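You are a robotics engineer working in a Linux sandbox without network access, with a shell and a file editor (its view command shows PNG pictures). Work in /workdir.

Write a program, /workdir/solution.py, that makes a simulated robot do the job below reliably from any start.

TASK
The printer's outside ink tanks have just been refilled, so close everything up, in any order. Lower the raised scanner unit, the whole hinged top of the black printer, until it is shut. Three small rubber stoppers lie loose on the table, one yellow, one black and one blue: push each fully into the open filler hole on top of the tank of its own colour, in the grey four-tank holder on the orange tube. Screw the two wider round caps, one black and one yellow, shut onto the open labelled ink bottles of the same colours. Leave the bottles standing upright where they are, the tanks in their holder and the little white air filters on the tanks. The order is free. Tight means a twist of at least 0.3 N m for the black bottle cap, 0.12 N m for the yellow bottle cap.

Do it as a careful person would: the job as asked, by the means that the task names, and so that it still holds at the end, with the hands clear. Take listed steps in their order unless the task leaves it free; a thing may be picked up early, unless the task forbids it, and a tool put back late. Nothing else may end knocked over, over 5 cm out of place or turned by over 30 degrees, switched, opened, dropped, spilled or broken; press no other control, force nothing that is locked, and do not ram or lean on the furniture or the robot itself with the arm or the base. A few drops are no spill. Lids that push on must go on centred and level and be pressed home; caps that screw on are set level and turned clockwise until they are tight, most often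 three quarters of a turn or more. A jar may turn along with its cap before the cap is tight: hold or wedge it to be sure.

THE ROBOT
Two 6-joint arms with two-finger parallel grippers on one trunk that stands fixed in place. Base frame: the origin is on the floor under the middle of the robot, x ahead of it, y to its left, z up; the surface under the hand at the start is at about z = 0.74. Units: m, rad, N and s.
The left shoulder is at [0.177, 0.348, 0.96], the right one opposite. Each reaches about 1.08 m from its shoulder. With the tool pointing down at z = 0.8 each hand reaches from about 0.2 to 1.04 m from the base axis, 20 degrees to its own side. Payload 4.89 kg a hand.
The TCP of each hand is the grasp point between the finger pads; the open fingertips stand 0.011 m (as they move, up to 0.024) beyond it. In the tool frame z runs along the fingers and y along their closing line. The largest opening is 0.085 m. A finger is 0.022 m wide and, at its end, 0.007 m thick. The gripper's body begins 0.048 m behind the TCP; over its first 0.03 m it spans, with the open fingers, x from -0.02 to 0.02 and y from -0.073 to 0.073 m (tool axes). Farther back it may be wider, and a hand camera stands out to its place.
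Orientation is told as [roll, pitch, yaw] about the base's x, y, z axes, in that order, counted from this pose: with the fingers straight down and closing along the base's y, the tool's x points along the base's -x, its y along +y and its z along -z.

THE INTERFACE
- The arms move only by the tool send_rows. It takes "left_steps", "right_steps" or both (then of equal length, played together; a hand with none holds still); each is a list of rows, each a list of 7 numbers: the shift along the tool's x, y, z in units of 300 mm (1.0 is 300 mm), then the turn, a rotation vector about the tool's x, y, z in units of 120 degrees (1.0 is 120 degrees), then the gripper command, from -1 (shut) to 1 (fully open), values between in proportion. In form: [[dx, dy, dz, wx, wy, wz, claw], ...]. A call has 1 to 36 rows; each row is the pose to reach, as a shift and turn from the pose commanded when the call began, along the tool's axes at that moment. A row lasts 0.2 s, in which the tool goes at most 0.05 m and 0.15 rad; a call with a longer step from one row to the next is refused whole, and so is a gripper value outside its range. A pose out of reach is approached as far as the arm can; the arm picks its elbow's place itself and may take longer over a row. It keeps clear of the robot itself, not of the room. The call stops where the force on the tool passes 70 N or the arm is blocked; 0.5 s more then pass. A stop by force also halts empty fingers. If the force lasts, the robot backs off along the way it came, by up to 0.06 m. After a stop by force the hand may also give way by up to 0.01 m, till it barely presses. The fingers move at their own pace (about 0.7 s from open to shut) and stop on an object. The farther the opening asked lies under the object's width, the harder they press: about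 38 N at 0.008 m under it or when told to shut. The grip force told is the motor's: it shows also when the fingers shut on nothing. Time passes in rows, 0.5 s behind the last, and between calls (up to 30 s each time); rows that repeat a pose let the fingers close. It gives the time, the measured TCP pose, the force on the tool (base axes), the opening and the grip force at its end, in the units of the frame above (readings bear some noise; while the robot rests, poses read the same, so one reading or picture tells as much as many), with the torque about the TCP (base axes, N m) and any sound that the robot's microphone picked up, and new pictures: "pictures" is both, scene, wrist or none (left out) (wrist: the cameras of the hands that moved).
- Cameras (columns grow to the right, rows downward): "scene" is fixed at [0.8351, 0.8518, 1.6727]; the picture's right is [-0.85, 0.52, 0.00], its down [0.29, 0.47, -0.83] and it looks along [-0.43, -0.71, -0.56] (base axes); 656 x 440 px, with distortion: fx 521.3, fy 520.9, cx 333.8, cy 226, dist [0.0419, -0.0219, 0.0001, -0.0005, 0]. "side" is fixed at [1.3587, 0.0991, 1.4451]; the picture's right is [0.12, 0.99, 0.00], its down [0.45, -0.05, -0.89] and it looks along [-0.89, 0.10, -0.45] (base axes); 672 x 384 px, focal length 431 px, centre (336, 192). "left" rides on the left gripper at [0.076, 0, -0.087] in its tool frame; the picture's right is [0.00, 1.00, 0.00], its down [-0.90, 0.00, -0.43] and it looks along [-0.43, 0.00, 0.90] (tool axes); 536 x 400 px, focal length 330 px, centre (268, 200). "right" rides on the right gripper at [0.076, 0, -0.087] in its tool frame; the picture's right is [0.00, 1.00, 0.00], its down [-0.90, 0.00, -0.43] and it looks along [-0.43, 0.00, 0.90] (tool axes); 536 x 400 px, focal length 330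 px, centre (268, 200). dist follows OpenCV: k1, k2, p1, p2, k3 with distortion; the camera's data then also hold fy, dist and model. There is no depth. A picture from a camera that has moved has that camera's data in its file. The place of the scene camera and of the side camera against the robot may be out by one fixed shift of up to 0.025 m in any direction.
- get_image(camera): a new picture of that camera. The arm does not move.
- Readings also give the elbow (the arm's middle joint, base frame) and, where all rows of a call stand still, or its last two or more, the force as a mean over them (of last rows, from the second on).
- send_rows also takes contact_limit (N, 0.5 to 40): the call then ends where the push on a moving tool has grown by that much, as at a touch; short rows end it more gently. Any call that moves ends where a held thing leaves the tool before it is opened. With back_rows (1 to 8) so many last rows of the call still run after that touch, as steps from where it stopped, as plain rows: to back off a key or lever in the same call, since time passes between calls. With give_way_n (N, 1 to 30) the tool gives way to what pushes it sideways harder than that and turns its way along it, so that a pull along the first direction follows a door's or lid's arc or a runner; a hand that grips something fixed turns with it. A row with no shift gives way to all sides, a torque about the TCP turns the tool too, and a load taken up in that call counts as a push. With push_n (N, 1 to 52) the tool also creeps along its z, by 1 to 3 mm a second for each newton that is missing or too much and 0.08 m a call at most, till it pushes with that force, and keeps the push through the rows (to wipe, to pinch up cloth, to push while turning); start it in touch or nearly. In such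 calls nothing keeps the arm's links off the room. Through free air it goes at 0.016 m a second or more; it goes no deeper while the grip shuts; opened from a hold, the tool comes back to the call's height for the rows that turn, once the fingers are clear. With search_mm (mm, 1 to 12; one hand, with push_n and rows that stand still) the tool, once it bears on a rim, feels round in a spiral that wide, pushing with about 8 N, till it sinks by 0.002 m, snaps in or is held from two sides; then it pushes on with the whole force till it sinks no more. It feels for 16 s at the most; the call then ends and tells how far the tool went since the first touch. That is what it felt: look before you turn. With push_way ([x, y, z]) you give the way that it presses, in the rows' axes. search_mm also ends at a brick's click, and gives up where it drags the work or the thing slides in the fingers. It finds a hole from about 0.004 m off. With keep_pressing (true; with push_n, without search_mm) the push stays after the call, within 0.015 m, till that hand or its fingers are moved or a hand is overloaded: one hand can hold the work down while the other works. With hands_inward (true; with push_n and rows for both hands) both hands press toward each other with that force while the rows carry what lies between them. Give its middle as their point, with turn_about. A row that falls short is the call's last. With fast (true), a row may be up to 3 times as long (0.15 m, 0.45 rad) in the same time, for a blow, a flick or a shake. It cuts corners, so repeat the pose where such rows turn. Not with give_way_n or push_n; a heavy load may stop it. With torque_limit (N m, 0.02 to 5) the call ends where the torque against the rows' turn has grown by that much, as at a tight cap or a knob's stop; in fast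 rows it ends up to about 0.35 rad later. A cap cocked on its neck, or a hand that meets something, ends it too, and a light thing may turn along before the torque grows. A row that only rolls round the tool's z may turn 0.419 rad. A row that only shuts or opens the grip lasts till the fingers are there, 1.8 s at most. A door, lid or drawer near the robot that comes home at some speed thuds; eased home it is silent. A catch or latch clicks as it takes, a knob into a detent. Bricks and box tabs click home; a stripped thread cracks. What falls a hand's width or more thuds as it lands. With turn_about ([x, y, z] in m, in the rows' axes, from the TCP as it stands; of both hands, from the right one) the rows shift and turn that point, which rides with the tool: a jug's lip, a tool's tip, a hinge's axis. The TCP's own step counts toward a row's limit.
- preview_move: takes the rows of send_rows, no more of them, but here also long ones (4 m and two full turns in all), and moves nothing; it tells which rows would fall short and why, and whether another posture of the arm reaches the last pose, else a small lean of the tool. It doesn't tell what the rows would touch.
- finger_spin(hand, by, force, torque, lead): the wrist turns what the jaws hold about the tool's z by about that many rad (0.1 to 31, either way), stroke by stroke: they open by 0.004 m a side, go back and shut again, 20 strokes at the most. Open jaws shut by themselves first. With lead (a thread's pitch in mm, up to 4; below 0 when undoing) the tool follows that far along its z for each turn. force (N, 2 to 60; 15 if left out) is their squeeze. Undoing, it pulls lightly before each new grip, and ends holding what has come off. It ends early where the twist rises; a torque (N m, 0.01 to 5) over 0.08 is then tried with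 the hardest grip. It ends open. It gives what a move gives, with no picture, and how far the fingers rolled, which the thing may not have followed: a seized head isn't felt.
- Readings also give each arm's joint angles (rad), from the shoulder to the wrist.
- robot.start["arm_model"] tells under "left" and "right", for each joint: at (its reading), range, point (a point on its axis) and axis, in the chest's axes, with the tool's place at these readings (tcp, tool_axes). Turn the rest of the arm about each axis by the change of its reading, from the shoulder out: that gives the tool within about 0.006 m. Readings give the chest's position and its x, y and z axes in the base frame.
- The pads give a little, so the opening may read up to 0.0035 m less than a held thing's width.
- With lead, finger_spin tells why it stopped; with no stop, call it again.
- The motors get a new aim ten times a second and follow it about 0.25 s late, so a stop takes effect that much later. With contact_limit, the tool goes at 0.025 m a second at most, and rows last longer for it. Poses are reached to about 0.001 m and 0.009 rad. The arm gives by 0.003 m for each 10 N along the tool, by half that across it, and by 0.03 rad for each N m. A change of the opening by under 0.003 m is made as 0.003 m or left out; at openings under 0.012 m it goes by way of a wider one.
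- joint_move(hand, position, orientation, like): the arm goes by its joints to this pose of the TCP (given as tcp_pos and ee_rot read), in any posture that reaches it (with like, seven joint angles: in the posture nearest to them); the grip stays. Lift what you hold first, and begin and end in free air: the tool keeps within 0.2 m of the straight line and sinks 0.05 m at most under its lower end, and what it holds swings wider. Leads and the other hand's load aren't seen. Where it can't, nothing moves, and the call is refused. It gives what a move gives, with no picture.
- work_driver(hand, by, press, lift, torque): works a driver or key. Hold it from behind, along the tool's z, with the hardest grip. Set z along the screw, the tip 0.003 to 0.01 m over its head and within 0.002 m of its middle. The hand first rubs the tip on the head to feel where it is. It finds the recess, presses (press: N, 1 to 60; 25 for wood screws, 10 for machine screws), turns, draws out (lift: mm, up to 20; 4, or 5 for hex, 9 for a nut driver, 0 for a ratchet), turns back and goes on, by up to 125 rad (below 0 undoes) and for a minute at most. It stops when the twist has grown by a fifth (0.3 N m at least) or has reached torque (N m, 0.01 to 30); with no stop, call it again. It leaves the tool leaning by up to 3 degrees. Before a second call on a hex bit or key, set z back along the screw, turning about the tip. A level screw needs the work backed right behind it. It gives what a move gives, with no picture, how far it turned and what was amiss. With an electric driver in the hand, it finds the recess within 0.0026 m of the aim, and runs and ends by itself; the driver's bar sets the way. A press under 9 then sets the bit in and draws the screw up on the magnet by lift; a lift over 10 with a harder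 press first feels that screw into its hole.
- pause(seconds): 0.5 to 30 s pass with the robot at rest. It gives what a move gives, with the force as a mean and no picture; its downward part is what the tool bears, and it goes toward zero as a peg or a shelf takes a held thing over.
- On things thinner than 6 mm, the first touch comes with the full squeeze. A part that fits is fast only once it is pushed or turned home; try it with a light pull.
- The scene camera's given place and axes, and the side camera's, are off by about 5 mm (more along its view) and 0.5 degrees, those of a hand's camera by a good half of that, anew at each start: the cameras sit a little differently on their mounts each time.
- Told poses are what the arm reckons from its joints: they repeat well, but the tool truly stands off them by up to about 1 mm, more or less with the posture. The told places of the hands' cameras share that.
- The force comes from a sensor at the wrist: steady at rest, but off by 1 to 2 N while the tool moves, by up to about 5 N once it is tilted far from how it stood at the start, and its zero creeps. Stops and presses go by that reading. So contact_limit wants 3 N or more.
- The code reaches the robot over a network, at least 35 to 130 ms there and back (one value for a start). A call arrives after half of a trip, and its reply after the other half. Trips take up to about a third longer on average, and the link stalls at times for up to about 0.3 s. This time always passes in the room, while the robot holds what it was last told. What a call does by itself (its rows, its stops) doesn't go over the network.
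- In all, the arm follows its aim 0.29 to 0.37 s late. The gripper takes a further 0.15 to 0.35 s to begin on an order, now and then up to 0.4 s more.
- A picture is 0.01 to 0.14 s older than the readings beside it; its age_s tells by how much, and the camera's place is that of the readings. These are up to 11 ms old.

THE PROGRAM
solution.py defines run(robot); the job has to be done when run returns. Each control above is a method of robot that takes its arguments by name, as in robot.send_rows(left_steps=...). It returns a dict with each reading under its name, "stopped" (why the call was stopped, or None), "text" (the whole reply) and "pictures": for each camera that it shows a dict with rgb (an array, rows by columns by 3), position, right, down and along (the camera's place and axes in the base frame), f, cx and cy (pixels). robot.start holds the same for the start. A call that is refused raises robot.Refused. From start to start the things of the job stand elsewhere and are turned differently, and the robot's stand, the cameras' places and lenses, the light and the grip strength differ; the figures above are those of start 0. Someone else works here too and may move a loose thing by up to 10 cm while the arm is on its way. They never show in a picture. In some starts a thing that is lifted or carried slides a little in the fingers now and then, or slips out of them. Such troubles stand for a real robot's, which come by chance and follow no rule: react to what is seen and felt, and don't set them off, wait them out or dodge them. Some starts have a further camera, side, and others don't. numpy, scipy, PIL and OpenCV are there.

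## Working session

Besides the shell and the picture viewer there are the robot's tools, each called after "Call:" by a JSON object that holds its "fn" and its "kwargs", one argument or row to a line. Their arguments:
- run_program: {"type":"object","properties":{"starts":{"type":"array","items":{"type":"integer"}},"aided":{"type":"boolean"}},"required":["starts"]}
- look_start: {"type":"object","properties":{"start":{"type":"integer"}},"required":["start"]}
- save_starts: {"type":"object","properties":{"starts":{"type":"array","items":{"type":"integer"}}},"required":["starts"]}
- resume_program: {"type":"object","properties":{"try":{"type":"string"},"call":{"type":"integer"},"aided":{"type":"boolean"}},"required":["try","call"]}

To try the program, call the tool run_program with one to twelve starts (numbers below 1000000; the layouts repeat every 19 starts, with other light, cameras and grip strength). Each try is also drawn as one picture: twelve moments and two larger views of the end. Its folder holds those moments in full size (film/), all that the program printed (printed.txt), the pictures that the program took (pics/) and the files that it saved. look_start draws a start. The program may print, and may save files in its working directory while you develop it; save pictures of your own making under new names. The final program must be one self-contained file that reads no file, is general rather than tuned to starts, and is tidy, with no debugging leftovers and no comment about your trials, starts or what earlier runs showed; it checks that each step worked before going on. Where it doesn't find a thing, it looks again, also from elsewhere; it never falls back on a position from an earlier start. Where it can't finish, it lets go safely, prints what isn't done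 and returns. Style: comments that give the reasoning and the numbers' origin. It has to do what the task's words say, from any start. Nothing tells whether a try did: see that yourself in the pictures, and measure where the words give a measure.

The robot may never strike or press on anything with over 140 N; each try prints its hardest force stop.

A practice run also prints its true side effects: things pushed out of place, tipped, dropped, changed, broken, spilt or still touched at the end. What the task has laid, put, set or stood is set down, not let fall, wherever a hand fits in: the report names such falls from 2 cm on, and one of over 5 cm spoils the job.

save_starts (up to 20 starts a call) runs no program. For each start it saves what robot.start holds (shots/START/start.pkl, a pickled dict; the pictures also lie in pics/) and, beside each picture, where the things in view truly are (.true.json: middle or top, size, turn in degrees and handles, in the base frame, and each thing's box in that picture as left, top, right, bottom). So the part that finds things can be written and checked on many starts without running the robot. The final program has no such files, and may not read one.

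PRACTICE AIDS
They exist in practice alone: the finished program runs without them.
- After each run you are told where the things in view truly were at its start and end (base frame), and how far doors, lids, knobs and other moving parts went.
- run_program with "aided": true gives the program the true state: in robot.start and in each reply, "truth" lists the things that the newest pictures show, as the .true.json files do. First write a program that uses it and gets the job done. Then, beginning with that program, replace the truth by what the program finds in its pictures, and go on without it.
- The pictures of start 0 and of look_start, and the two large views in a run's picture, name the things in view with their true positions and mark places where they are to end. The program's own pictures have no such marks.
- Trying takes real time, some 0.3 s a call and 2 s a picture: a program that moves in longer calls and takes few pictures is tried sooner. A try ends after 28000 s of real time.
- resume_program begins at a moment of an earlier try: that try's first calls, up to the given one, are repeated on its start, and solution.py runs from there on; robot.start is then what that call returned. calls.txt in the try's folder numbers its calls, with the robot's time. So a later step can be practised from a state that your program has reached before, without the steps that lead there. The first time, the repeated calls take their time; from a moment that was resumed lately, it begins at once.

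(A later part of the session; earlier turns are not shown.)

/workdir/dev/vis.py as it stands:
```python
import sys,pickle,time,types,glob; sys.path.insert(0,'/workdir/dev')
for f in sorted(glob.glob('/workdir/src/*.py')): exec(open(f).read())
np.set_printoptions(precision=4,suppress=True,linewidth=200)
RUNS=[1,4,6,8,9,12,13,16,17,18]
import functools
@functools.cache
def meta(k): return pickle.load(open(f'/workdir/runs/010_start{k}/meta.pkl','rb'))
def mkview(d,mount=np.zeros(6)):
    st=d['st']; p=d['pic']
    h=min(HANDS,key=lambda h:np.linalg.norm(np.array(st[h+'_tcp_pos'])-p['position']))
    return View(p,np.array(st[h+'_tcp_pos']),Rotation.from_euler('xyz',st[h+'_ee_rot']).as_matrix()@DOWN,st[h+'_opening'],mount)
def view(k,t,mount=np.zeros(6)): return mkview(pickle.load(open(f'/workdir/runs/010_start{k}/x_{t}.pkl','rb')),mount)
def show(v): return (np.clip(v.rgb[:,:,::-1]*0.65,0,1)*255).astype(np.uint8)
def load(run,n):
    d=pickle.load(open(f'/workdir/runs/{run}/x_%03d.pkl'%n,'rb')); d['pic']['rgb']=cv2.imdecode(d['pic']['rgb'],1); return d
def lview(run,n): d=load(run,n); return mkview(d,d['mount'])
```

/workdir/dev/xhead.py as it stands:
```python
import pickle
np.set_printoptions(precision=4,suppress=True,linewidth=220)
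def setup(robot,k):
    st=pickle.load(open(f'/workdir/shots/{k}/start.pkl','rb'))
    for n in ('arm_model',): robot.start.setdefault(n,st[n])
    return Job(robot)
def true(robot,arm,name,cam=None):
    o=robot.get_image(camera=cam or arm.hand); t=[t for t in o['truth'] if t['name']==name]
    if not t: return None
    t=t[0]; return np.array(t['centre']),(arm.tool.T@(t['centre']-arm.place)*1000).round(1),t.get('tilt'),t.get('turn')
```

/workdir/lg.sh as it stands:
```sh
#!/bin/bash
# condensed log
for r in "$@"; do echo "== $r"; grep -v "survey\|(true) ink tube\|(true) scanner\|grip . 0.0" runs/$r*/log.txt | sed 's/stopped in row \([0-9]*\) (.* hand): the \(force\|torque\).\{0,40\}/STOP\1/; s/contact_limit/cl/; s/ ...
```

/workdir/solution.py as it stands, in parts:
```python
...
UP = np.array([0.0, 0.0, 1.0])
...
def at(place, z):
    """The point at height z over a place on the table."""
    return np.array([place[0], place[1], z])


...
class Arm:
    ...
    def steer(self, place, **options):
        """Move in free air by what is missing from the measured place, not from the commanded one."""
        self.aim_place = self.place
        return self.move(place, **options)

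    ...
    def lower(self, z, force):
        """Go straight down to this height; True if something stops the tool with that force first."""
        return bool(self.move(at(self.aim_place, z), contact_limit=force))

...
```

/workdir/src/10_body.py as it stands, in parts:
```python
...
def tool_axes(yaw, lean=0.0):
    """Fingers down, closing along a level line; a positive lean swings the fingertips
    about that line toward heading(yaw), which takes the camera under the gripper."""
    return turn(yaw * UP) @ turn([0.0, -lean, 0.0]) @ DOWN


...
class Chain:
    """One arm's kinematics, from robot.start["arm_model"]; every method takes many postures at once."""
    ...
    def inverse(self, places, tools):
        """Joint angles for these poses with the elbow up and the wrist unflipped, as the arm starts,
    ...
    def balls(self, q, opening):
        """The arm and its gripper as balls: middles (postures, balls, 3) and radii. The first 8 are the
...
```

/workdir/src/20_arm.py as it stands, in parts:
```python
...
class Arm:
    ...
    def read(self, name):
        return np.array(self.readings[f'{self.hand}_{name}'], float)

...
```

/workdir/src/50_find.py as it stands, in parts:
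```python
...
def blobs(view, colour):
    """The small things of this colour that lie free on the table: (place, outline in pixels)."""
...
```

```bash
cd /workdir; ./lg.sh 021_start19 | head -150
```

```text
== 021_start19
 13.2 #10 PLUG cyan
 37.6 #24 fit 6 miss 0.20 shift [-0.1, -0.6]
 37.6 #24 measured left cyan stopper [0.3309, -0.0507] err [0.9, -0.7] tab -50 mount [-0.8, 0.8, 1.0, -0.9, 0.6, -0.9]
 44.3 #30 tanks [[1.7, -0.7], [0.5, 0.8], [0.8, -1.1], [0.8, 0.8]] turn -0.000 [0.58, 0.58, 0.58, 0.53]
 44.3 #30 PICK left cyan stopper
 46.8 #32 fit 1 miss 0.29 shift [0.2, 0.5]
 49.6 #34 l {'cl': 7} [ 0.334 -0.0533 0.7755] yaw 0.69 F [-0.2 -0.6 0.1] Tz 0.01 op 0.016 
 51.2 #35 grip l 0 -> 0.0036 [ 0.334 -0.0535 0.7758] [-0.1 -0.7 0.2]
 54.6 #38 (true) cyan tank stopper [0.552, -0.053, 0.893] tilt 0 [0.885, 0.902]
 54.6 #38 in hand cyan stopper [0.8, 5.1, 27.3] tilt 0
 54.6 #38 hole 0.65 [-0.4, 0.4]
 58.4 #41 l {'cl': 8} [ 0.556 -0.0564 0.8521] yaw 0.79 F [-0.1 -0.1 -0.1] Tz 0.0 op 0.004 STOP1
 59.9 #42 l {'cl': 22} [ 0.5563 -0.0569 0.8521] yaw 0.79 F [-0.5 0.4 2.2] Tz 0.02 op 0.004 STOP1
 63.5 #45 grip l 0 -> 0.0 [ 0.5564 -0.0562 0.8707] [-0.1 -0.3 0.1]
 65.1 #46 l {'cl': 25} [ 0.5568 -0.0571 0.857 ] yaw 0.79 F [-0.5 0.5 17.8] Tz 0.02 op 0.0 
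 66.3 #47 PLUG black
 68.4 #49 (true) cyan tank stopper [0.552, -0.053, 0.825] tilt 0 [0.816, 0.833]
 77.2 #53 fit 3 miss 0.20 shift [-0.3, -0.4]
 77.2 #53 measured left black stopper [0.3909, -0.1108] err [0.9, -0.8] tab -141 mount [-0.8, 0.8, 0.9, -0.8, 0.8, -0.7]
 83.5 #59 tanks [[0.6, -0.6], [0.5, 0.7], [-0.3, -1.2], [-0.2, 0.3]] turn -0.016 [0.56, 0.53, 0.49, 0.5]
 83.5 #59 PICK left black stopper
 88.4 #61 fit 1 miss 0.27 shift [0.0, -0.0]
 91.3 #63 l {'cl': 7} [ 0.3874 -0.1139 0.7758] yaw -0.89 F [-0.9 -0.1 0.2] Tz -0.01 op 0.016 
 92.7 #64 grip l 0 -> 0.0036 [ 0.3874 -0.1139 0.7758] [-0.5 -0.2 0.5]
 95.7 #67 (true) black tank stopper [0.509, -0.052, 0.892] tilt 1 [0.883, 0.901]
 95.7 #67 in hand black stopper [1.3, 5.0, 26.7] tilt 1
 95.7 #67 hole 0.68 [0.7, -0.1]
 99.5 #70 l {'cl': 8} [ 0.5057 -0.0557 0.8519] yaw -0.81 F [-0.8 -0.3 0.2] Tz 0.0 op 0.004 STOP1
 101.0 #71 l {'cl': 22} [ 0.5064 -0.0565 0.8517] yaw -0.81 F [-0.7 0. 2.8] Tz 0.01 op 0.004 STOP1
 104.8 #74 grip l 0 -> 0.0 [ 0.5053 -0.0553 0.8705] [-0.4 -0.5 0.2]
 106.4 #75 l {'cl': 25} [ 0.5059 -0.0565 0.8567] yaw -0.81 F [-2.2 0.7 19.3] Tz 0.01 op 0.0 
 107.5 #76 PLUG yellow
 111.9 #78 (true) black tank stopper [0.509, -0.052, 0.825] tilt 0 [0.816, 0.833]
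 120.4 #82 fit 3 miss 0.49 shift [-0.2, -0.8]
 120.4 #82 measured left yellow stopper [0.3709, 0.0193] err [0.9, -0.7] tab 138 mount [-0.8, 0.8, 0.7, -0.9, 0.9, -0.8]
 127.1 #88 tanks [[1.4, -1.3], [0.5, 0.5], [0.3, -1.0], [-0.1, 0.5]] turn 0.004 [0.49, 0.52, 0.49, 0.5]
 127.1 #88 PICK left yellow stopper
 135.0 #91 fit 1 miss 0.28 shift [-0.2, 0.3]
 137.9 #93 l {'cl': 7} [0.3673 0.0226 0.7758] yaw 0.84 F [-0.4 -0.3 0.8] Tz 0.01 op 0.0164 
 139.4 #94 grip l 0 -> 0.0036 [0.3673 0.0226 0.7758] [-0.4 -0.2 0.9]
 142.7 #97 (true) yellow tank stopper [0.509, -0.008, 0.892] tilt 1 [0.883, 0.901]
 142.7 #97 in hand yellow stopper [0.9, -4.6, 26.9] tilt 1
 142.7 #97 hole 0.62 [0.8, -0.3]
 146.5 #100 l {'cl': 8} [ 0.506 -0.0049 0.8521] yaw 0.79 F [-0.7 0. 1.5] Tz -0.01 op 0.004 STOP1
 147.9 #101 l {'cl': 22} [ 0.5061 -0.0053 0.8517] yaw 0.79 F [-0.6 -0.1 2.7] Tz -0.01 op 0.004 STOP1
 151.8 #104 grip l 0 -> 0.0 [ 0.5047 -0.0043 0.8703] [-0.3 0. 0.1]
 153.3 #105 l {'cl': 25} [ 0.5052 -0.005 0.8569] yaw 0.79 F [-1.6 1.9 18.4] Tz -0.01 op 0.0 
 154.5 #106 CAP black
 157.4 #108 (true) yellow tank stopper [0.509, -0.009, 0.825] tilt 0 [0.816, 0.833]
 161.9 #112 fit 3 miss 0.20 shift [-0.1, 0.6]
 161.9 #112 measured left black cap [0.3307, -0.2305] err [0.7, -0.5] tab 10 mount [-1.0, 0.8, 0.6, -1.1, 1.5, -0.4]
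 168.2 #118 neck 3 0.73 [-0.2, 0.5]
 168.2 #118 bottle left black bottle [0.4358, -0.1835] err [0.8, -0.5]
 168.2 #118 PICK left black cap
 171.1 #120 fit 1 miss 0.42 shift [0.3, -0.0]
 174.0 #122 l {'cl': 7} [ 0.3304 -0.231 0.7665] yaw 0.00 F [-0.4 0.1 0.6] Tz -0.01 op 0.0356 
 175.3 #123 grip l 0 -> 0.0236 [ 0.3304 -0.231 0.7665] [-0.3 -0.2 0.5]
 179.2 #126 (true) black bottle cap [0.456, -0.161, 0.901] tilt 0 [0.892, 0.909]
 179.2 #126 in hand black cap [0.4, -0.0, 17.9] tilt 0
 179.2 #126 neck 1 0.67 [-0.3, 1.0]
 182.8 #129 l {'cl': 6} [ 0.4361 -0.183 0.8801] yaw 0.85 F [-0.4 0. 1.5] Tz -0.01 op 0.0236 STOP1
 184.1 #130 l {'push_n': 6} [ 0.4362 -0.1831 0.88 ] yaw 0.85 F [-0.8 0.9 6.9] Tz -0.01 op 0.0236 
 187.4 #131 l {'push_n': 6} [ 0.4364 -0.1835 0.8787] yaw -0.84 F [-0.2 -0.9 4. ] Tz 0.02 op 0.0236 
 190.1 #133 TIGHTEN left black
 201.8 #136 r {'cl': 8} [ 0.4354 -0.1886 0.8046] yaw 1.40 F [ 1.2 0.9 -1.8] Tz 0.12 op 0.07 
 205.3 #138 grip r 0 -> 0.0412 [ 0.4353 -0.1886 0.8048] [ 1.4 1.3 -1.6]
 211.5 #140 l {'cl': 8} [ 0.4368 -0.1835 0.8763] yaw 0.84 F [-0.2 -0.1 0.4] Tz -0.01 op 0.0364 
 212.8 #141 grip l 0 -> 0.0232 [ 0.4367 -0.1836 0.8765] [-0.2 -0.6 0.6]
 214.3 #142 yaw 0.84 Tz -0.02 [-0.3 -0.6 0.9]
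 224.3 #143 l {'tl': 0.06} [ 0.4369 -0.1839 0.8752] yaw -0.85 F [ 0.1 -1.2 0.5] Tz 0.01 op 0.0232 
 225.8 #144 yaw -0.85 Tz 0.01 [-0.3 -2.2 0.3]
 230.2 #147 grip l 0 -> 0.0232 [ 0.4368 -0.1837 0.8762] [-0.3 -0.3 0.3]
 231.7 #148 yaw 0.85 Tz -0.03 [-0.4 -0.3 0.2]
 238.4 #149 l {'tl': 0.06} [ 0.4368 -0.1839 0.8757] yaw -0.18 F [-0.5 0.1 0.3] Tz -0.1 op 0.0232 STOP19
 239.9 #150 yaw -0.18 Tz -0.09 [-0.7 0.1 0.2]
 242.4 #152 yaw -0.21 Tz 0.08 [-0.8 -0.5 0.3]
 244.8 #154 yaw -0.25 Tz 0.13 [-0.5 -0.3 0.2]
 247.3 #156 yaw -0.29 Tz 0.18 [-0.6 -0.6 0.2]
 249.7 #158 yaw -0.33 Tz 0.22 [-0.7 0.1 0.2]
 252.2 #160 yaw -0.36 Tz 0.27 [-0.3 -0.4 0. ]
 254.7 #162 yaw -0.40 Tz 0.33 [-0.5 -0.4 0.3]
 257.1 #164 yaw -0.45 Tz 0.38 [-0.3 -1.2 0. ]
 259.5 #166 yaw -0.48 Tz 0.41 [-0.3 -0.9 0. ]
 262.1 #168 yaw -0.52 Tz 0.47 [-0.6 -1.2 0.7]
 275.7 #174 CAP yellow
 287.5 #181 fit 3 miss 0.16 shift [1.4, -0.3]
 287.5 #181 measured right yellow cap [0.3123, 0.149] err [2.3, -1.0] tab -10 mount [0.0, -3.4, -0.2, 3.3, 0.1, 1.0]
 294.0 #187 neck 3 0.61 [1.2, 0.6]
 294.0 #187 bottle right yellow bottle [0.4332, 0.1366] err [2.2, -1.4]
 294.0 #187 PICK right yellow cap
 300.4 #190 fit 1 miss 0.10 shift [0.4, 0.2]
 303.3 #192 r {'cl': 7} [0.3126 0.1489 0.7668] yaw -0.00 F [ 0.1 -0.1 0.1] Tz 0.01 op 0.036 
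 304.8 #193 grip r 0 -> 0.0236 [0.3126 0.1488 0.7667] [-0.4 0. 0.1]
 308.6 #196 (true) yellow bottle cap [0.451, 0.159, 0.902] tilt 0 [0.894, 0.91]
 308.6 #196 in hand yellow cap [1.8, 1.6, 18.2] tilt 0
 308.6 #196 neck 1 0.90 [-1.0, 1.0]
 312.0 #199 r {'cl': 6} [0.4334 0.137 0.8896] yaw 0.84 F [-0.5 -0.4 1.4] Tz -0.03 op 0.0236 STOP1
 312.0 #199 TROUBLE the yellow cap does not go on its bottle
 312.0 #199 RECOVER
 312.0 #199 SET_DOWN right
 318.7 #203 r {'cl': 6} [ 0.3797 -0.01 0.7665] yaw 0.00 F [-0.7 -0.2 0.7] Tz 0.01 op 0.0236 STOP1
 328.6 #208 (true) black bottle cap [0.436, -0.184, 0.859] tilt 0 [0.851, 0.867]
 338.3 #215 SHUT_SCANNER
 344.5 #218 plate None
 346.8 #220 plate [0.8153 0.2445 1.0885]
 360.7 #223 l {'cl': 12} [0.7643 0.2463 0.965 ] yaw 0.01 F [ 3.1 -0.2 0.5] Tz -0.05 op 0.0 STOP30
 365.7 #226 CAP yellow
 374.9 #230 (true) yellow bottle cap [0.377, -0.01, 0.748] tilt 0 [0.74, 0.756]
 379.4 #234 fit 3 miss 0.15 shift [0.9, 1.4]
 379.4 #234 measured right yellow cap [0.3794, -0.0106] err [2.4, -0.6] tab -8 mount [0.0, -3.4, -0.3, 3.3, 0.1, 1.1]
 385.8 #240 neck 3 0.63 [1.1, 0.1]
 385.8 #240 bottle right yellow bottle [0.4331, 0.1361] err [2.1, -1.9]
 385.8 #240 PICK right yellow cap
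 392.2 #243 fit 1 miss 0.09 shift [0.4, 0.3]
 395.0 #245 r {'cl': 7} [ 0.3791 -0.0109 0.7664] yaw 0.00 F [-0.5 -0.4 -0.2] Tz 0.0 op 0.036 
 396.3 #246 grip r 0 -> 0.0236 [ 0.3791 -0.0109 0.7663] [-0.7 -0.5 -0.2]
 400.2 #249 (true) yellow bottle cap [0.451, 0.158, 0.9] tilt 1 [0.892, 0.908]
 400.2 #249 in hand yellow cap [1.3, 1.0, 18.8] tilt 1
 400.2 #249 neck 1 0.88 [-0.7, 1.5]
 403.5 #252 r {'cl': 6} [0.4331 0.136 0.8895] yaw 0.85 F [-0.5 -0.9 0.9] Tz 0.0 op 0.0236 STOP1
 403.5 #252 TROUBLE the yellow cap does not go on its bottle
 403.5 #252 RECOVER
 403.5 #252 SET_DOWN right
 410.1 #256 r {'cl': 6} [0.3703 0.0304 0.7663] yaw 0.00 F [-1. 0.1 0.2] Tz 0.0 op 0.0236 STOP1
 428.6 #268 CAP yellow
 436.7 #271 (true) yellow bottle cap [0.369, 0.031, 0.748] tilt 0 [0.74, 0.756]
 441.2 #275 fit 3 miss 0.18 shift [0.5, 0.8]
 441.2 #275 measured right yellow cap [0.3706, 0.0298] err [1.6, -1.2] tab 10 mount [0.1, -3.5, -0.4, 3.3, 0.3, 1.1]
 447.7 #281 neck 3 0.69 [1.1, 0.8]
 447.7 #281 bottle right yellow bottle [0.4331, 0.1368] err [2.1, -1.2]
 447.7 #281 PICK right yellow cap
 454.1 #284 fit 1 miss 0.08 shift [0.4, 0.2]
 457.0 #286 r {'cl': 7} [0.3706 0.0293 0.7667] yaw 0.00 F [-0.5 -0.2 -0.1] Tz 0.0 op 0.0364 
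 458.5 #287 grip r 0 -> 0.0236 [0.3705 0.0293 0.7666] [-0.6 -0.3 0.1]
 462.4 #290 (true) yellow bottle cap [0.452, 0.159, 0.901] tilt 0 [0.893, 0.909]
 462.4 #290 in hand yellow cap [1.1, 1.5, 18.5] tilt 0
 462.4 #290 neck 1 0.88 [-0.8, 1.0]
 465.7 #293 r {'cl': 6} [0.4331 0.1367 0.8896] yaw 0.84 F [-0.7 -0.5 1. ] Tz -0.01 op 0.0236 STOP1
 465.7 #293 TROUBLE the yellow cap does not go on its bottle
 465.7 #293 RECOVER
 465.7 #293 SET_DOWN right
 472.4 #297 r {'cl': 6} [ 0.3703 -0.0109 0.7664] yaw 0.00 F [-0.5 -0.6 -0.2] Tz 0.0 op 0.0236 STOP1
 491.4 #309 CAP yellow
 499.8 #312 (true) yellow bottle cap [0.368, -0.01, 0.748] tilt 0 [0.74, 0.756]
 504.2 #316 fit 3 miss 0.23 shift [0.9, 1.0]
 504.2 #316 measured right yellow cap [0.3703, -0.0117] err [2.3, -1.7] tab -7 mount [0.1, -3.5, -0.5, 3.3, 0.4, 1.1]
 510.7 #322 neck 3 0.67 [0.8, 0.8]
 510.7 #322 bottle right yellow bottle [0.4328, 0.1368] err [1.8, -1.2]
 510.7 #322 PICK right yellow cap
```

```bash
cd /workdir && ./lg.sh 021_start22 | sed -n '/CAP black/,$p' | head -130
```

```text
 146.2 #106 CAP black
 149.2 #108 (true) yellow tank stopper [0.459, -0.009, 0.825] tilt 0 [0.816, 0.833]
 154.3 #112 fit 3 miss 0.36 shift [0.4, -2.1]
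 154.3 #112 measured left black cap [0.28, -0.2304] err [-0.0, -0.4] tab -10 mount [-2.0, -1.7, 0.4, 1.5, 0.6, -1.6]
 160.6 #118 neck 3 0.73 [-1.1, -0.4]
 160.6 #118 bottle left black bottle [0.3989, -0.3504] err [-0.1, -0.4]
 160.6 #118 PICK left black cap
 163.8 #119 SHORT left hand out of reach, approached as far as the arm can: row 8 (row 8: the arm would meet the other arm; short by 0.02 m and 0.105 rad)
 163.8 #119 TROUBLE the left hand did not get to [ 0.28 -0.23 0.855]: None
 163.8 #119 RECOVER
 175.9 #128 CAP yellow
 194.7 #138 TROUBLE the yellow cap is not where it was seen
 194.7 #138 RECOVER
 207.1 #148 SHUT_SCANNER
 212.6 #151 plate None
 214.7 #153 plate [0.7661 0.2451 1.0877]
 228.2 #156 l {'cl': 12} [0.7185 0.2459 0.9642] yaw 0.00 F [-1. 1.3 2.3] Tz -0.16 op 0.0 STOP30
 232.7 #159 CAP black
 243.2 #165 fit 3 miss 0.27 shift [0.7, -1.6]
 243.2 #165 measured left black cap [0.2801, -0.2306] err [0.1, -0.6] tab -1 mount [-2.2, -1.7, 0.2, 1.5, 1.2, -1.9]
 249.6 #171 neck 3 0.74 [-1.3, -0.4]
 249.6 #171 bottle left black bottle [0.3987, -0.3504] err [-0.3, -0.4]
 249.6 #171 PICK left black cap
 253.6 #173 fit 1 miss 0.57 shift [-0.2, 0.2]
 256.3 #175 l {'cl': 7} [ 0.2795 -0.2305 0.7662] yaw -0.27 F [ 0.4 -0.8 -0.1] Tz 0.01 op 0.036 
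 257.5 #176 grip l 0 -> 0.0232 [ 0.2795 -0.2305 0.7664] [ 0.4 -0.8 0.3]
 261.6 #179 (true) black bottle cap [0.418, -0.328, 0.905] tilt 0 [0.896, 0.913]
 261.6 #179 in hand black cap [-0.3, 0.7, 14.4] tilt 0
 261.6 #179 neck 1 0.66 [-0.1, -0.1]
 265.1 #182 l {'cl': 6} [ 0.3986 -0.3505 0.8765] yaw 0.84 F [ 0.2 -0.8 1.5] Tz 0.02 op 0.0232 STOP1
 266.4 #183 l {'push_n': 6} [ 0.3986 -0.3505 0.8765] yaw 0.84 F [-0.2 0.2 6.5] Tz 0.01 op 0.0232 
 269.6 #184 l {'push_n': 6} [ 0.3986 -0.3511 0.8756] yaw -0.86 F [ 1. -0.8 5.9] Tz 0.05 op 0.0232 
 272.1 #186 TIGHTEN left black
 284.1 #189 r {'cl': 8} [ 0.3964 -0.3545 0.8052] yaw 1.22 F [ 1.2 -0.1 -0.2] Tz 0.24 op 0.0704 
 287.2 #191 grip r 0 -> 0.0408 [ 0.3964 -0.3547 0.8053] [0.7 0.2 0.1]
 293.8 #193 l {'cl': 8} [ 0.3991 -0.3508 0.8764] yaw 0.85 F [ 0.6 -0.7 1.5] Tz 0.03 op 0.0364 
 295.2 #194 grip l 0 -> 0.0232 [ 0.399 -0.3507 0.8765] [-0.2 0. 1.3]
 296.7 #195 yaw 0.85 Tz 0.05 [-0.2 -0.1 1.6]
 304.2 #196 l {'tl': 0.06} [ 0.3989 -0.3506 0.8755] yaw -0.85 F [-0.1 -2.9 0.4] Tz 0.03 op 0.0232 
 306.5 #197 yaw -0.85 Tz 0.03 [ 0.1 -2.2 -1.3]
 311.6 #200 grip l 0 -> 0.0236 [ 0.3988 -0.3503 0.8767] [ 0.6 -2.1 1.2]
 313.1 #201 yaw 0.85 Tz 0.02 [ 0.4 -2.2 1.1]
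 318.4 #202 l {'tl': 0.06} [ 0.399 -0.3509 0.8761] yaw -0.14 F [ 0.6 -1.2 0.7] Tz -0.11 op 0.0236 STOP18
 319.8 #203 yaw -0.14 Tz -0.11 [ 0.4 -1. 0.2]
 322.1 #205 yaw -0.17 Tz 0.14 [ 0.2 -1.2 0.3]
 324.4 #207 yaw -0.21 Tz 0.18 [ 0.2 -0.6 0.7]
 326.7 #209 yaw -0.25 Tz 0.23 [-0.8 -0.9 0.4]
 328.9 #211 yaw -0.29 Tz 0.29 [-0.4 -0.9 0.5]
 331.2 #213 yaw -0.33 Tz 0.33 [-0.7 -0.6 0.4]
 333.5 #215 yaw -0.36 Tz 0.39 [-0.2 -0.3 0.2]
 335.8 #217 yaw -0.40 Tz 0.41 [-0.7 -0.9 0.8]
 338.1 #219 yaw -0.44 Tz 0.47 [ 0. -1.7 0.6]
 340.4 #221 yaw -0.48 Tz 0.49 [-0.3 -1. 0.5]
 354.0 #227 CAP yellow
 364.9 #234 fit 3 miss 0.39 shift [-1.0, -2.2]
 364.9 #234 measured left yellow cap [0.2599, 0.1496] err [-0.1, -0.4] tab -8 mount [-2.4, -1.7, 0.1, 1.5, 2.0, -1.8]
 371.4 #240 neck 3 0.80 [-1.2, -2.3]
 371.4 #240 bottle left yellow bottle [0.3588, 0.3517] err [-0.2, -0.3]
 371.4 #240 PICK left yellow cap
 376.0 #242 fit 1 miss 0.50 shift [-0.1, -0.4]
 378.7 #244 l {'cl': 7} [0.2605 0.1494 0.7667] yaw 0.00 F [ 0.2 -0.2 1.1] Tz 0.02 op 0.0368 
 380.1 #245 grip l 0 -> 0.0236 [0.2604 0.1494 0.7667] [ 0.1 -0.3 0.9]
 383.8 #248 (true) yellow bottle cap [0.378, 0.375, 0.902] tilt 0 [0.894, 0.91]
 383.8 #248 in hand yellow cap [0.4, 0.1, 18.1] tilt 0
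 383.8 #248 neck 1 0.87 [0.1, -0.4]
 387.2 #251 l {'cl': 6} [0.3591 0.351 0.8793] yaw 0.85 F [ 0.9 -0.5 0.8] Tz 0.0 op 0.0232 STOP1
 388.5 #252 l {'push_n': 6} [0.3596 0.351 0.8793] yaw 0.85 F [-0.5 -0.8 6.8] Tz 0.0 op 0.0232 
 391.7 #253 l {'push_n': 6} [0.3595 0.3514 0.8784] yaw -0.85 F [-0.6 -2. 5.3] Tz 0.04 op 0.0232 
 394.2 #255 TIGHTEN left yellow
 405.2 #258 r {'cl': 8} [0.3574 0.347 0.8053] yaw 1.22 F [1.2 0.1 0.3] Tz 0.23 op 0.0704 
 408.3 #260 grip r 0 -> 0.0416 [0.3572 0.348 0.8052] [1. 0.1 0. ]
 412.9 #262 l {'cl': 8} [0.3583 0.3513 0.8767] yaw 0.85 F [-0.1 -0.4 0.6] Tz 0.02 op 0.0364 
 414.1 #263 grip l 0 -> 0.0232 [0.3585 0.3512 0.8769] [ 1.4 -1.4 0.8]
 415.6 #264 yaw 0.85 Tz 0.01 [ 1.6 -1.3 0.6]
 423.4 #265 l {'tl': 0.06} [0.3593 0.3513 0.8758] yaw -0.85 F [ 0.7 -0.3 0.5] Tz 0.02 op 0.0232 
 425.7 #266 yaw -0.84 Tz 0.00 [ 0.3 -0.3 0.2]
 430.7 #269 grip l 0 -> 0.0236 [0.3594 0.3514 0.8771] [ 0.4 -1.4 -0.4]
 432.1 #270 yaw 0.85 Tz -0.01 [ 0.5 -1.3 -0.1]
 438.2 #271 l {'tl': 0.06} [0.3593 0.3512 0.8765] yaw -0.08 F [ 0. -0.7 0. ] Tz -0.05 op 0.0236 STOP16
 439.6 #272 yaw -0.08 Tz -0.04 [ 0. -0.6 0. ]
 441.9 #274 yaw -0.11 Tz 0.08 [ 0.4 -1.2 0.3]
 444.2 #276 yaw -0.15 Tz 0.11 [ 0. -0.9 -0.2]
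 446.5 #278 yaw -0.19 Tz 0.12 [ 0.5 -1. 0.6]
 448.7 #280 yaw -0.23 Tz 0.14 [ 0. -0.6 0.5]
 451.0 #282 yaw -0.27 Tz 0.15 [ 0.1 -0.7 0.5]
 453.3 #284 yaw -0.30 Tz 0.17 [ 0. -1.2 0.4]
 455.6 #286 yaw -0.35 Tz 0.18 [-0.3 -0.6 0.5]
 457.9 #288 yaw -0.39 Tz 0.22 [ 0.4 -0.3 -0.3]
 470.7 #294 end; real 759 s, cpu 16 s, 67 pictures
```

```bash
cd /workdir && grep "survey" runs/021_start22/log.txt | cut -c1-260; cat > /tmp/t.py <<'E'
exec(open('/workdir/dev/vis.py').read())
st=pickle.load(open('shots/3/start.pkl','rb')); L,R=Chain(st,'left'),Chain(st,'right')
o,orad=R.balls(R.inverse([0.42,-0.48,1.34],tool_axes(0))[0],0.085); o=o[0]; print(o[:3])
for p,y in (([0.28,-0.23,0.855],0),([0.28,-0.23,0.875],0),([0.28,-0.23,0.855],-0.27),([0.28,-0.23,0.766],-0.27),([0.28,-0.23,0.92],-0.27),([0.33,-0.23,0.766],0)):
    q,_=L.inverse(p,tool_axes(y)); m,r=L.balls(q,0.036); d=np.linalg.norm(m[0][:,None]-o,axis=2)-r[:,None]-orad
    print(p,y,q.round(2),'links %.3f'%d[:33].min(),np.unravel_index(d[:33].argmin(),d[:33].shape),'hand %.3f'%d[33:].min(),m[0][33+d[33:].min(1).argmin()].round(3))
R_='021_start22'
import os
print([n for n in range(128,139) if os.path.exists(f'runs/{R_}/x_%03d.pkl'%n)])
ims=[]
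for n in range(129,139):
    if os.path.exists(f'runs/{R_}/x_%03d.pkl'%n):
        v=lview(R_,n); im=show(v); ims.append(cv2.resize(im,None,fx=0.7,fy=0.7)); print(n,v.position,[(p.round(3)) for p,_ in blobs(v,'yellow')])
cv2.imwrite('v/t.png',np.hstack(ims))
E
python /tmp/t.py
```

```text
  13.2 #10 survey {'cyan tank': [0.3, -0.3], 'yellow bottle': [-1.0, 2.0], 'black bottle': [1.0, -0.0], 'cyan stopper': [-0.5, 2.0], 'yellow cap': [0.2595, 0.1528], 'yellow stopper': [-0.4, 2.5], 'black cap': [0.2796, -0.2283], 'black stopper': [-0.5, 1.6]} 0.
 175.9 #128 survey {'cyan tank': [-2.2, -2.5], 'yellow bottle': [1.0, 2.0], 'black bottle': [1.0, -2.0], 'yellow cap': [220.5, -115.4], 'black cap': [1.6, -1.1]} -0.105
 207.1 #148 survey {'cyan tank': [2.3, -2.3], 'yellow bottle': [1.0, 2.0], 'black bottle': [1.0, -0.0], 'yellow cap': [0.9, 1.8], 'black cap': [-0.7, 0.9]} 0.0
[[ 0.131  -0.3017  0.96  ]
 [ 0.1196 -0.2948  1.0192]
 [ 0.1082 -0.2879  1.0785]]
[0.28, -0.23, 0.855] 0 [[1.05 0.61 1.53 2.14 1.57 1.05]] links 0.064 (np.int64(28), np.int64(0)) hand 0.009 [ 0.192 -0.237  0.954]
[0.28, -0.23, 0.875] 0 [[1.05 0.58 1.51 2.1  1.57 1.05]] links 0.068 (np.int64(28), np.int64(1)) hand 0.010 [ 0.192 -0.237  0.974]
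[0.28, -0.23, 0.855] -0.27 [[1.05 0.61 1.53 2.14 1.57 0.78]] links 0.064 (np.int64(28), np.int64(0)) hand 0.028 [ 0.193 -0.213  0.954]
[0.28, -0.23, 0.766] -0.27 [[1.05 0.74 1.58 2.32 1.57 0.78]] links 0.062 (np.int64(32), np.int64(0)) hand 0.064 [ 0.193 -0.213  0.865]
[0.28, -0.23, 0.92] -0.27 [[1.05 0.54 1.47 2.   1.57 0.78]] links 0.073 (np.int64(28), np.int64(1)) hand 0.030 [ 0.193 -0.213  1.019]
[0.33, -0.23, 0.766] 0 [[0.99 0.77 1.52 2.29 1.57 0.99]] links 0.101 (np.int64(27), np.int64(0)) hand 0.080 [ 0.242 -0.237  0.865]
[128, 132, 134, 136, 138]
132 [0.5505 0.0576 0.9875] [array([ 0.415, -0.042])]
134 [0.4242 0.0829 0.9875] []
136 [0.5684 0.1488 0.9872] [array([ 0.408, -0.082])]
138 [0.3721 0.1306 0.9869] []
```

View /workdir/v/t.png

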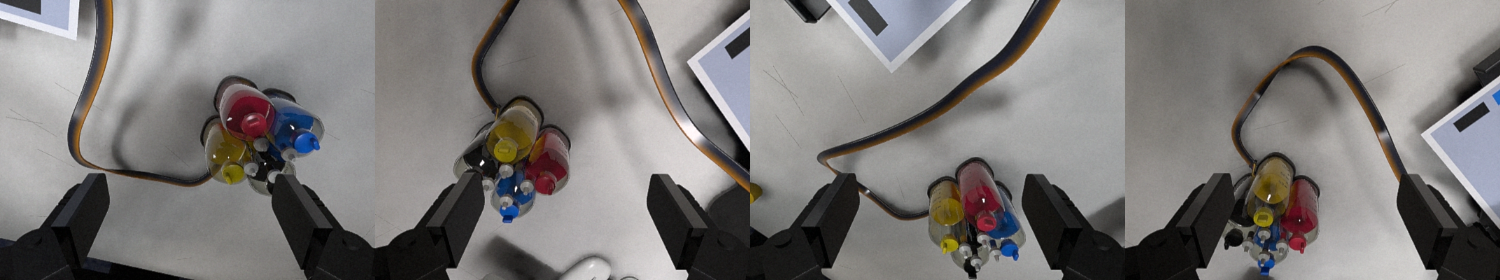

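```bash
cd /workdir && grep -c "heard: snap" runs/021*/log.txt; grep -h "heard" runs/021*/log.txt | sed 's/.*heard/heard/' | sort | uniq -c; cat > dev/x5.py <<'E'
def run(robot):
    J=setup(robot,0); a=J.arms[1]; a.aim_opening=0; c=np.array([0.4332,0.1366,0.88])
    print([k for k in robot.start if 'left' not in k and 'right' not in k])
    a.steer(c+0.025*UP); a.steer(c+0.016*UP)
    def probe(d):
        a.steer(at(a.place,0.8935)); a.steer(at(c[:2]+d,0.8935)); a.lower(0.872,5); return ((a.place-c)*1e3).round(1).tolist()
    for y in (2.4,1.2,0,-1.2):
        print([probe(np.array([x,y])*1e-3) for x in (-3.6,-2.4,-1.2,0,1.2)])
    a.steer(at(a.place,0.90)); print(true(robot,a,'yellow bottle cap'),true(robot,a,'yellow ink bottle'))
E
cat src/*.py dev/xhead.py dev/x5.py > solution.py
```

```text
runs/021_start19/log.txt:3
runs/021_start22/log.txt:3
      6 heard: snap
      2 heard: thud
```

Call:
{"fn": "resume_program", "kwargs": {
  "try": "021_start19",
  "call": 196,
  "aided": true
}}

```text
start 19: the program ran to its end; ended at 380 s after 65 calls; force stops 0; side effects: yellow bottle was pushed out of place; yellow bottle/cap is still touched; picture: runs/022_start19/film.png
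truly, at the start (base frame, m): scanner unit middle [0.954, 0.239, 0.987], turned to 31.3 degrees (shut 0.0, open 50.0); cyan tank stopper middle [0.33, -0.05, 0.748], turned -90.0 degrees; cyan ink tank middle [0.552, -0.052, 0.782], turned -90.0 degrees; yellow tank stopper middle [0.37, 0.02, 0.748], turned -90.0 degrees; yellow ink tank middle [0.508, -0.008, 0.782], turned -90.0 degrees; black tank stopper middle [0.39, -0.11, 0.748], turned -90.0 degrees; black ink tank middle [0.507, -0.052, 0.782], turned -90.0 degrees; black ink bottle middle [0.435, -0.183, 0.801], turned -84.0 degrees; yellow ink bottle middle [0.431, 0.138, 0.801], turned -127.0 degrees; air filter middle [0.519, -0.042, 0.83], turned -90.0 degrees
truly, at the end (base frame, m): scanner unit middle [0.954, 0.239, 0.987], turned to 31.3 degrees (shut 0.0, open 50.0); cyan tank stopper middle [0.552, -0.053, 0.825], turned -95.0 degrees; cyan ink tank middle [0.552, -0.053, 0.782], turned -90.0 degrees; yellow tank stopper middle [0.509, -0.009, 0.825], turned -95.0 degrees; yellow ink tank middle [0.509, -0.009, 0.782], turned -90.0 degrees; black tank stopper middle [0.509, -0.052, 0.825], turned -86.0 degrees; black ink tank middle [0.509, -0.052, 0.782], turned -90.0 degrees; black ink bottle middle [0.436, -0.184, 0.801], turned -93.0 degrees; yellow ink bottle middle [0.433, 0.135, 0.821], turned -127.0 degrees; yellow bottle cap middle [0.433, 0.135, 0.881], turned -42.0 degrees; ink tube middle [0.574, 0.103, 0.82]; air filter middle [0.52, -0.018, 0.83], turned -90.0 degrees; magenta tank stopper middle [0.553, -0.008, 0.825], turned -90.0 degrees; air filter middle [0.521, -0.042, 0.83], turned -90.0 degrees; magenta ink tank middle [0.553, -0.008, 0.782], turned -90.0 degrees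; ink tank holder middle [0.531, -0.03, 0.746], turned -90.0 degrees
truly, parts that move: scanner unit turns from 0 (shut) to 50 (open) degrees: 31.3 at the start, 31.3 to 31.3 on the way, 31.3 at the end; spray bottle trigger turns from 0 (shut) to 20 (open) degrees: -0 at the start, -0 to -0 on the way, -0 at the end; start key slides from 0 (shut) to 1 (open) mm: -0 at the start, -0 to -0 on the way, -0 at the end
['stopped', 'text', 'clock', 'chest position', 'chest axes', 'taken', 'truth', 'pictures', 'arm_model']
[[-3.8, 2.2, 9.7], [-2.5, 2.8, 9.7], [-1.4, 1.9, 0.1], [0.4, 2.6, 0.1], [0.9, 2.7, 0.0]]
[[-3.1, 1.5, 0.1], [-2.1, 0.8, 0.2], [-1.1, 1.0, 0.0], [-0.3, 1.2, 0.1], [1.8, 1.3, 0.3]]
[[-3.1, 0.2, 0.2], [-2.7, 0.0, 0.2], [-0.7, 0.1, -0.1], [0.2, 0.0, 0.2], [0.6, 0.2, 0.2]]
[[-2.9, -0.5, 0.0], [-2.0, -1.1, 0.0], [-1.0, -0.9, 0.0], [0.0, -1.0, 0.1], [1.6, -1.0, 0.2]]
(array([0.433, 0.135, 0.882]), array([ 1.6,  1.1, 18.2]), 0, None) (array([0.433, 0.135, 0.821]), array([ 1.6,  1.4, 79.2]), 0, None)
```

```bash
cd /workdir && cat > /tmp/t.py <<'E'
exec(open('/workdir/dev/vis.py').read())
ims=[]
for R,n in (('021_start19',126),('021_start22',179),('021_start19',196),('021_start22',248),('021_start19',38),('021_start19',67),('021_start19',97),('017_start0',186)):
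    v=lview(R,n); im=np.clip(v.rgb[:,:,::-1]*0.7,0,1)**0.6*255; ims.append(cv2.resize(im[195:325,203:333],None,fx=3,fy=3,interpolation=cv2.INTER_CUBIC))
cv2.imwrite('v/t.png',np.vstack([np.hstack(ims[:4]),np.hstack(ims[4:])]))
E
python /tmp/t.py
```

```text
[ WARN:0@0.708] global loadsave.cpp:1063 imwrite_ Unsupported depth image for selected encoder is fallbacked to CV_8U.
```

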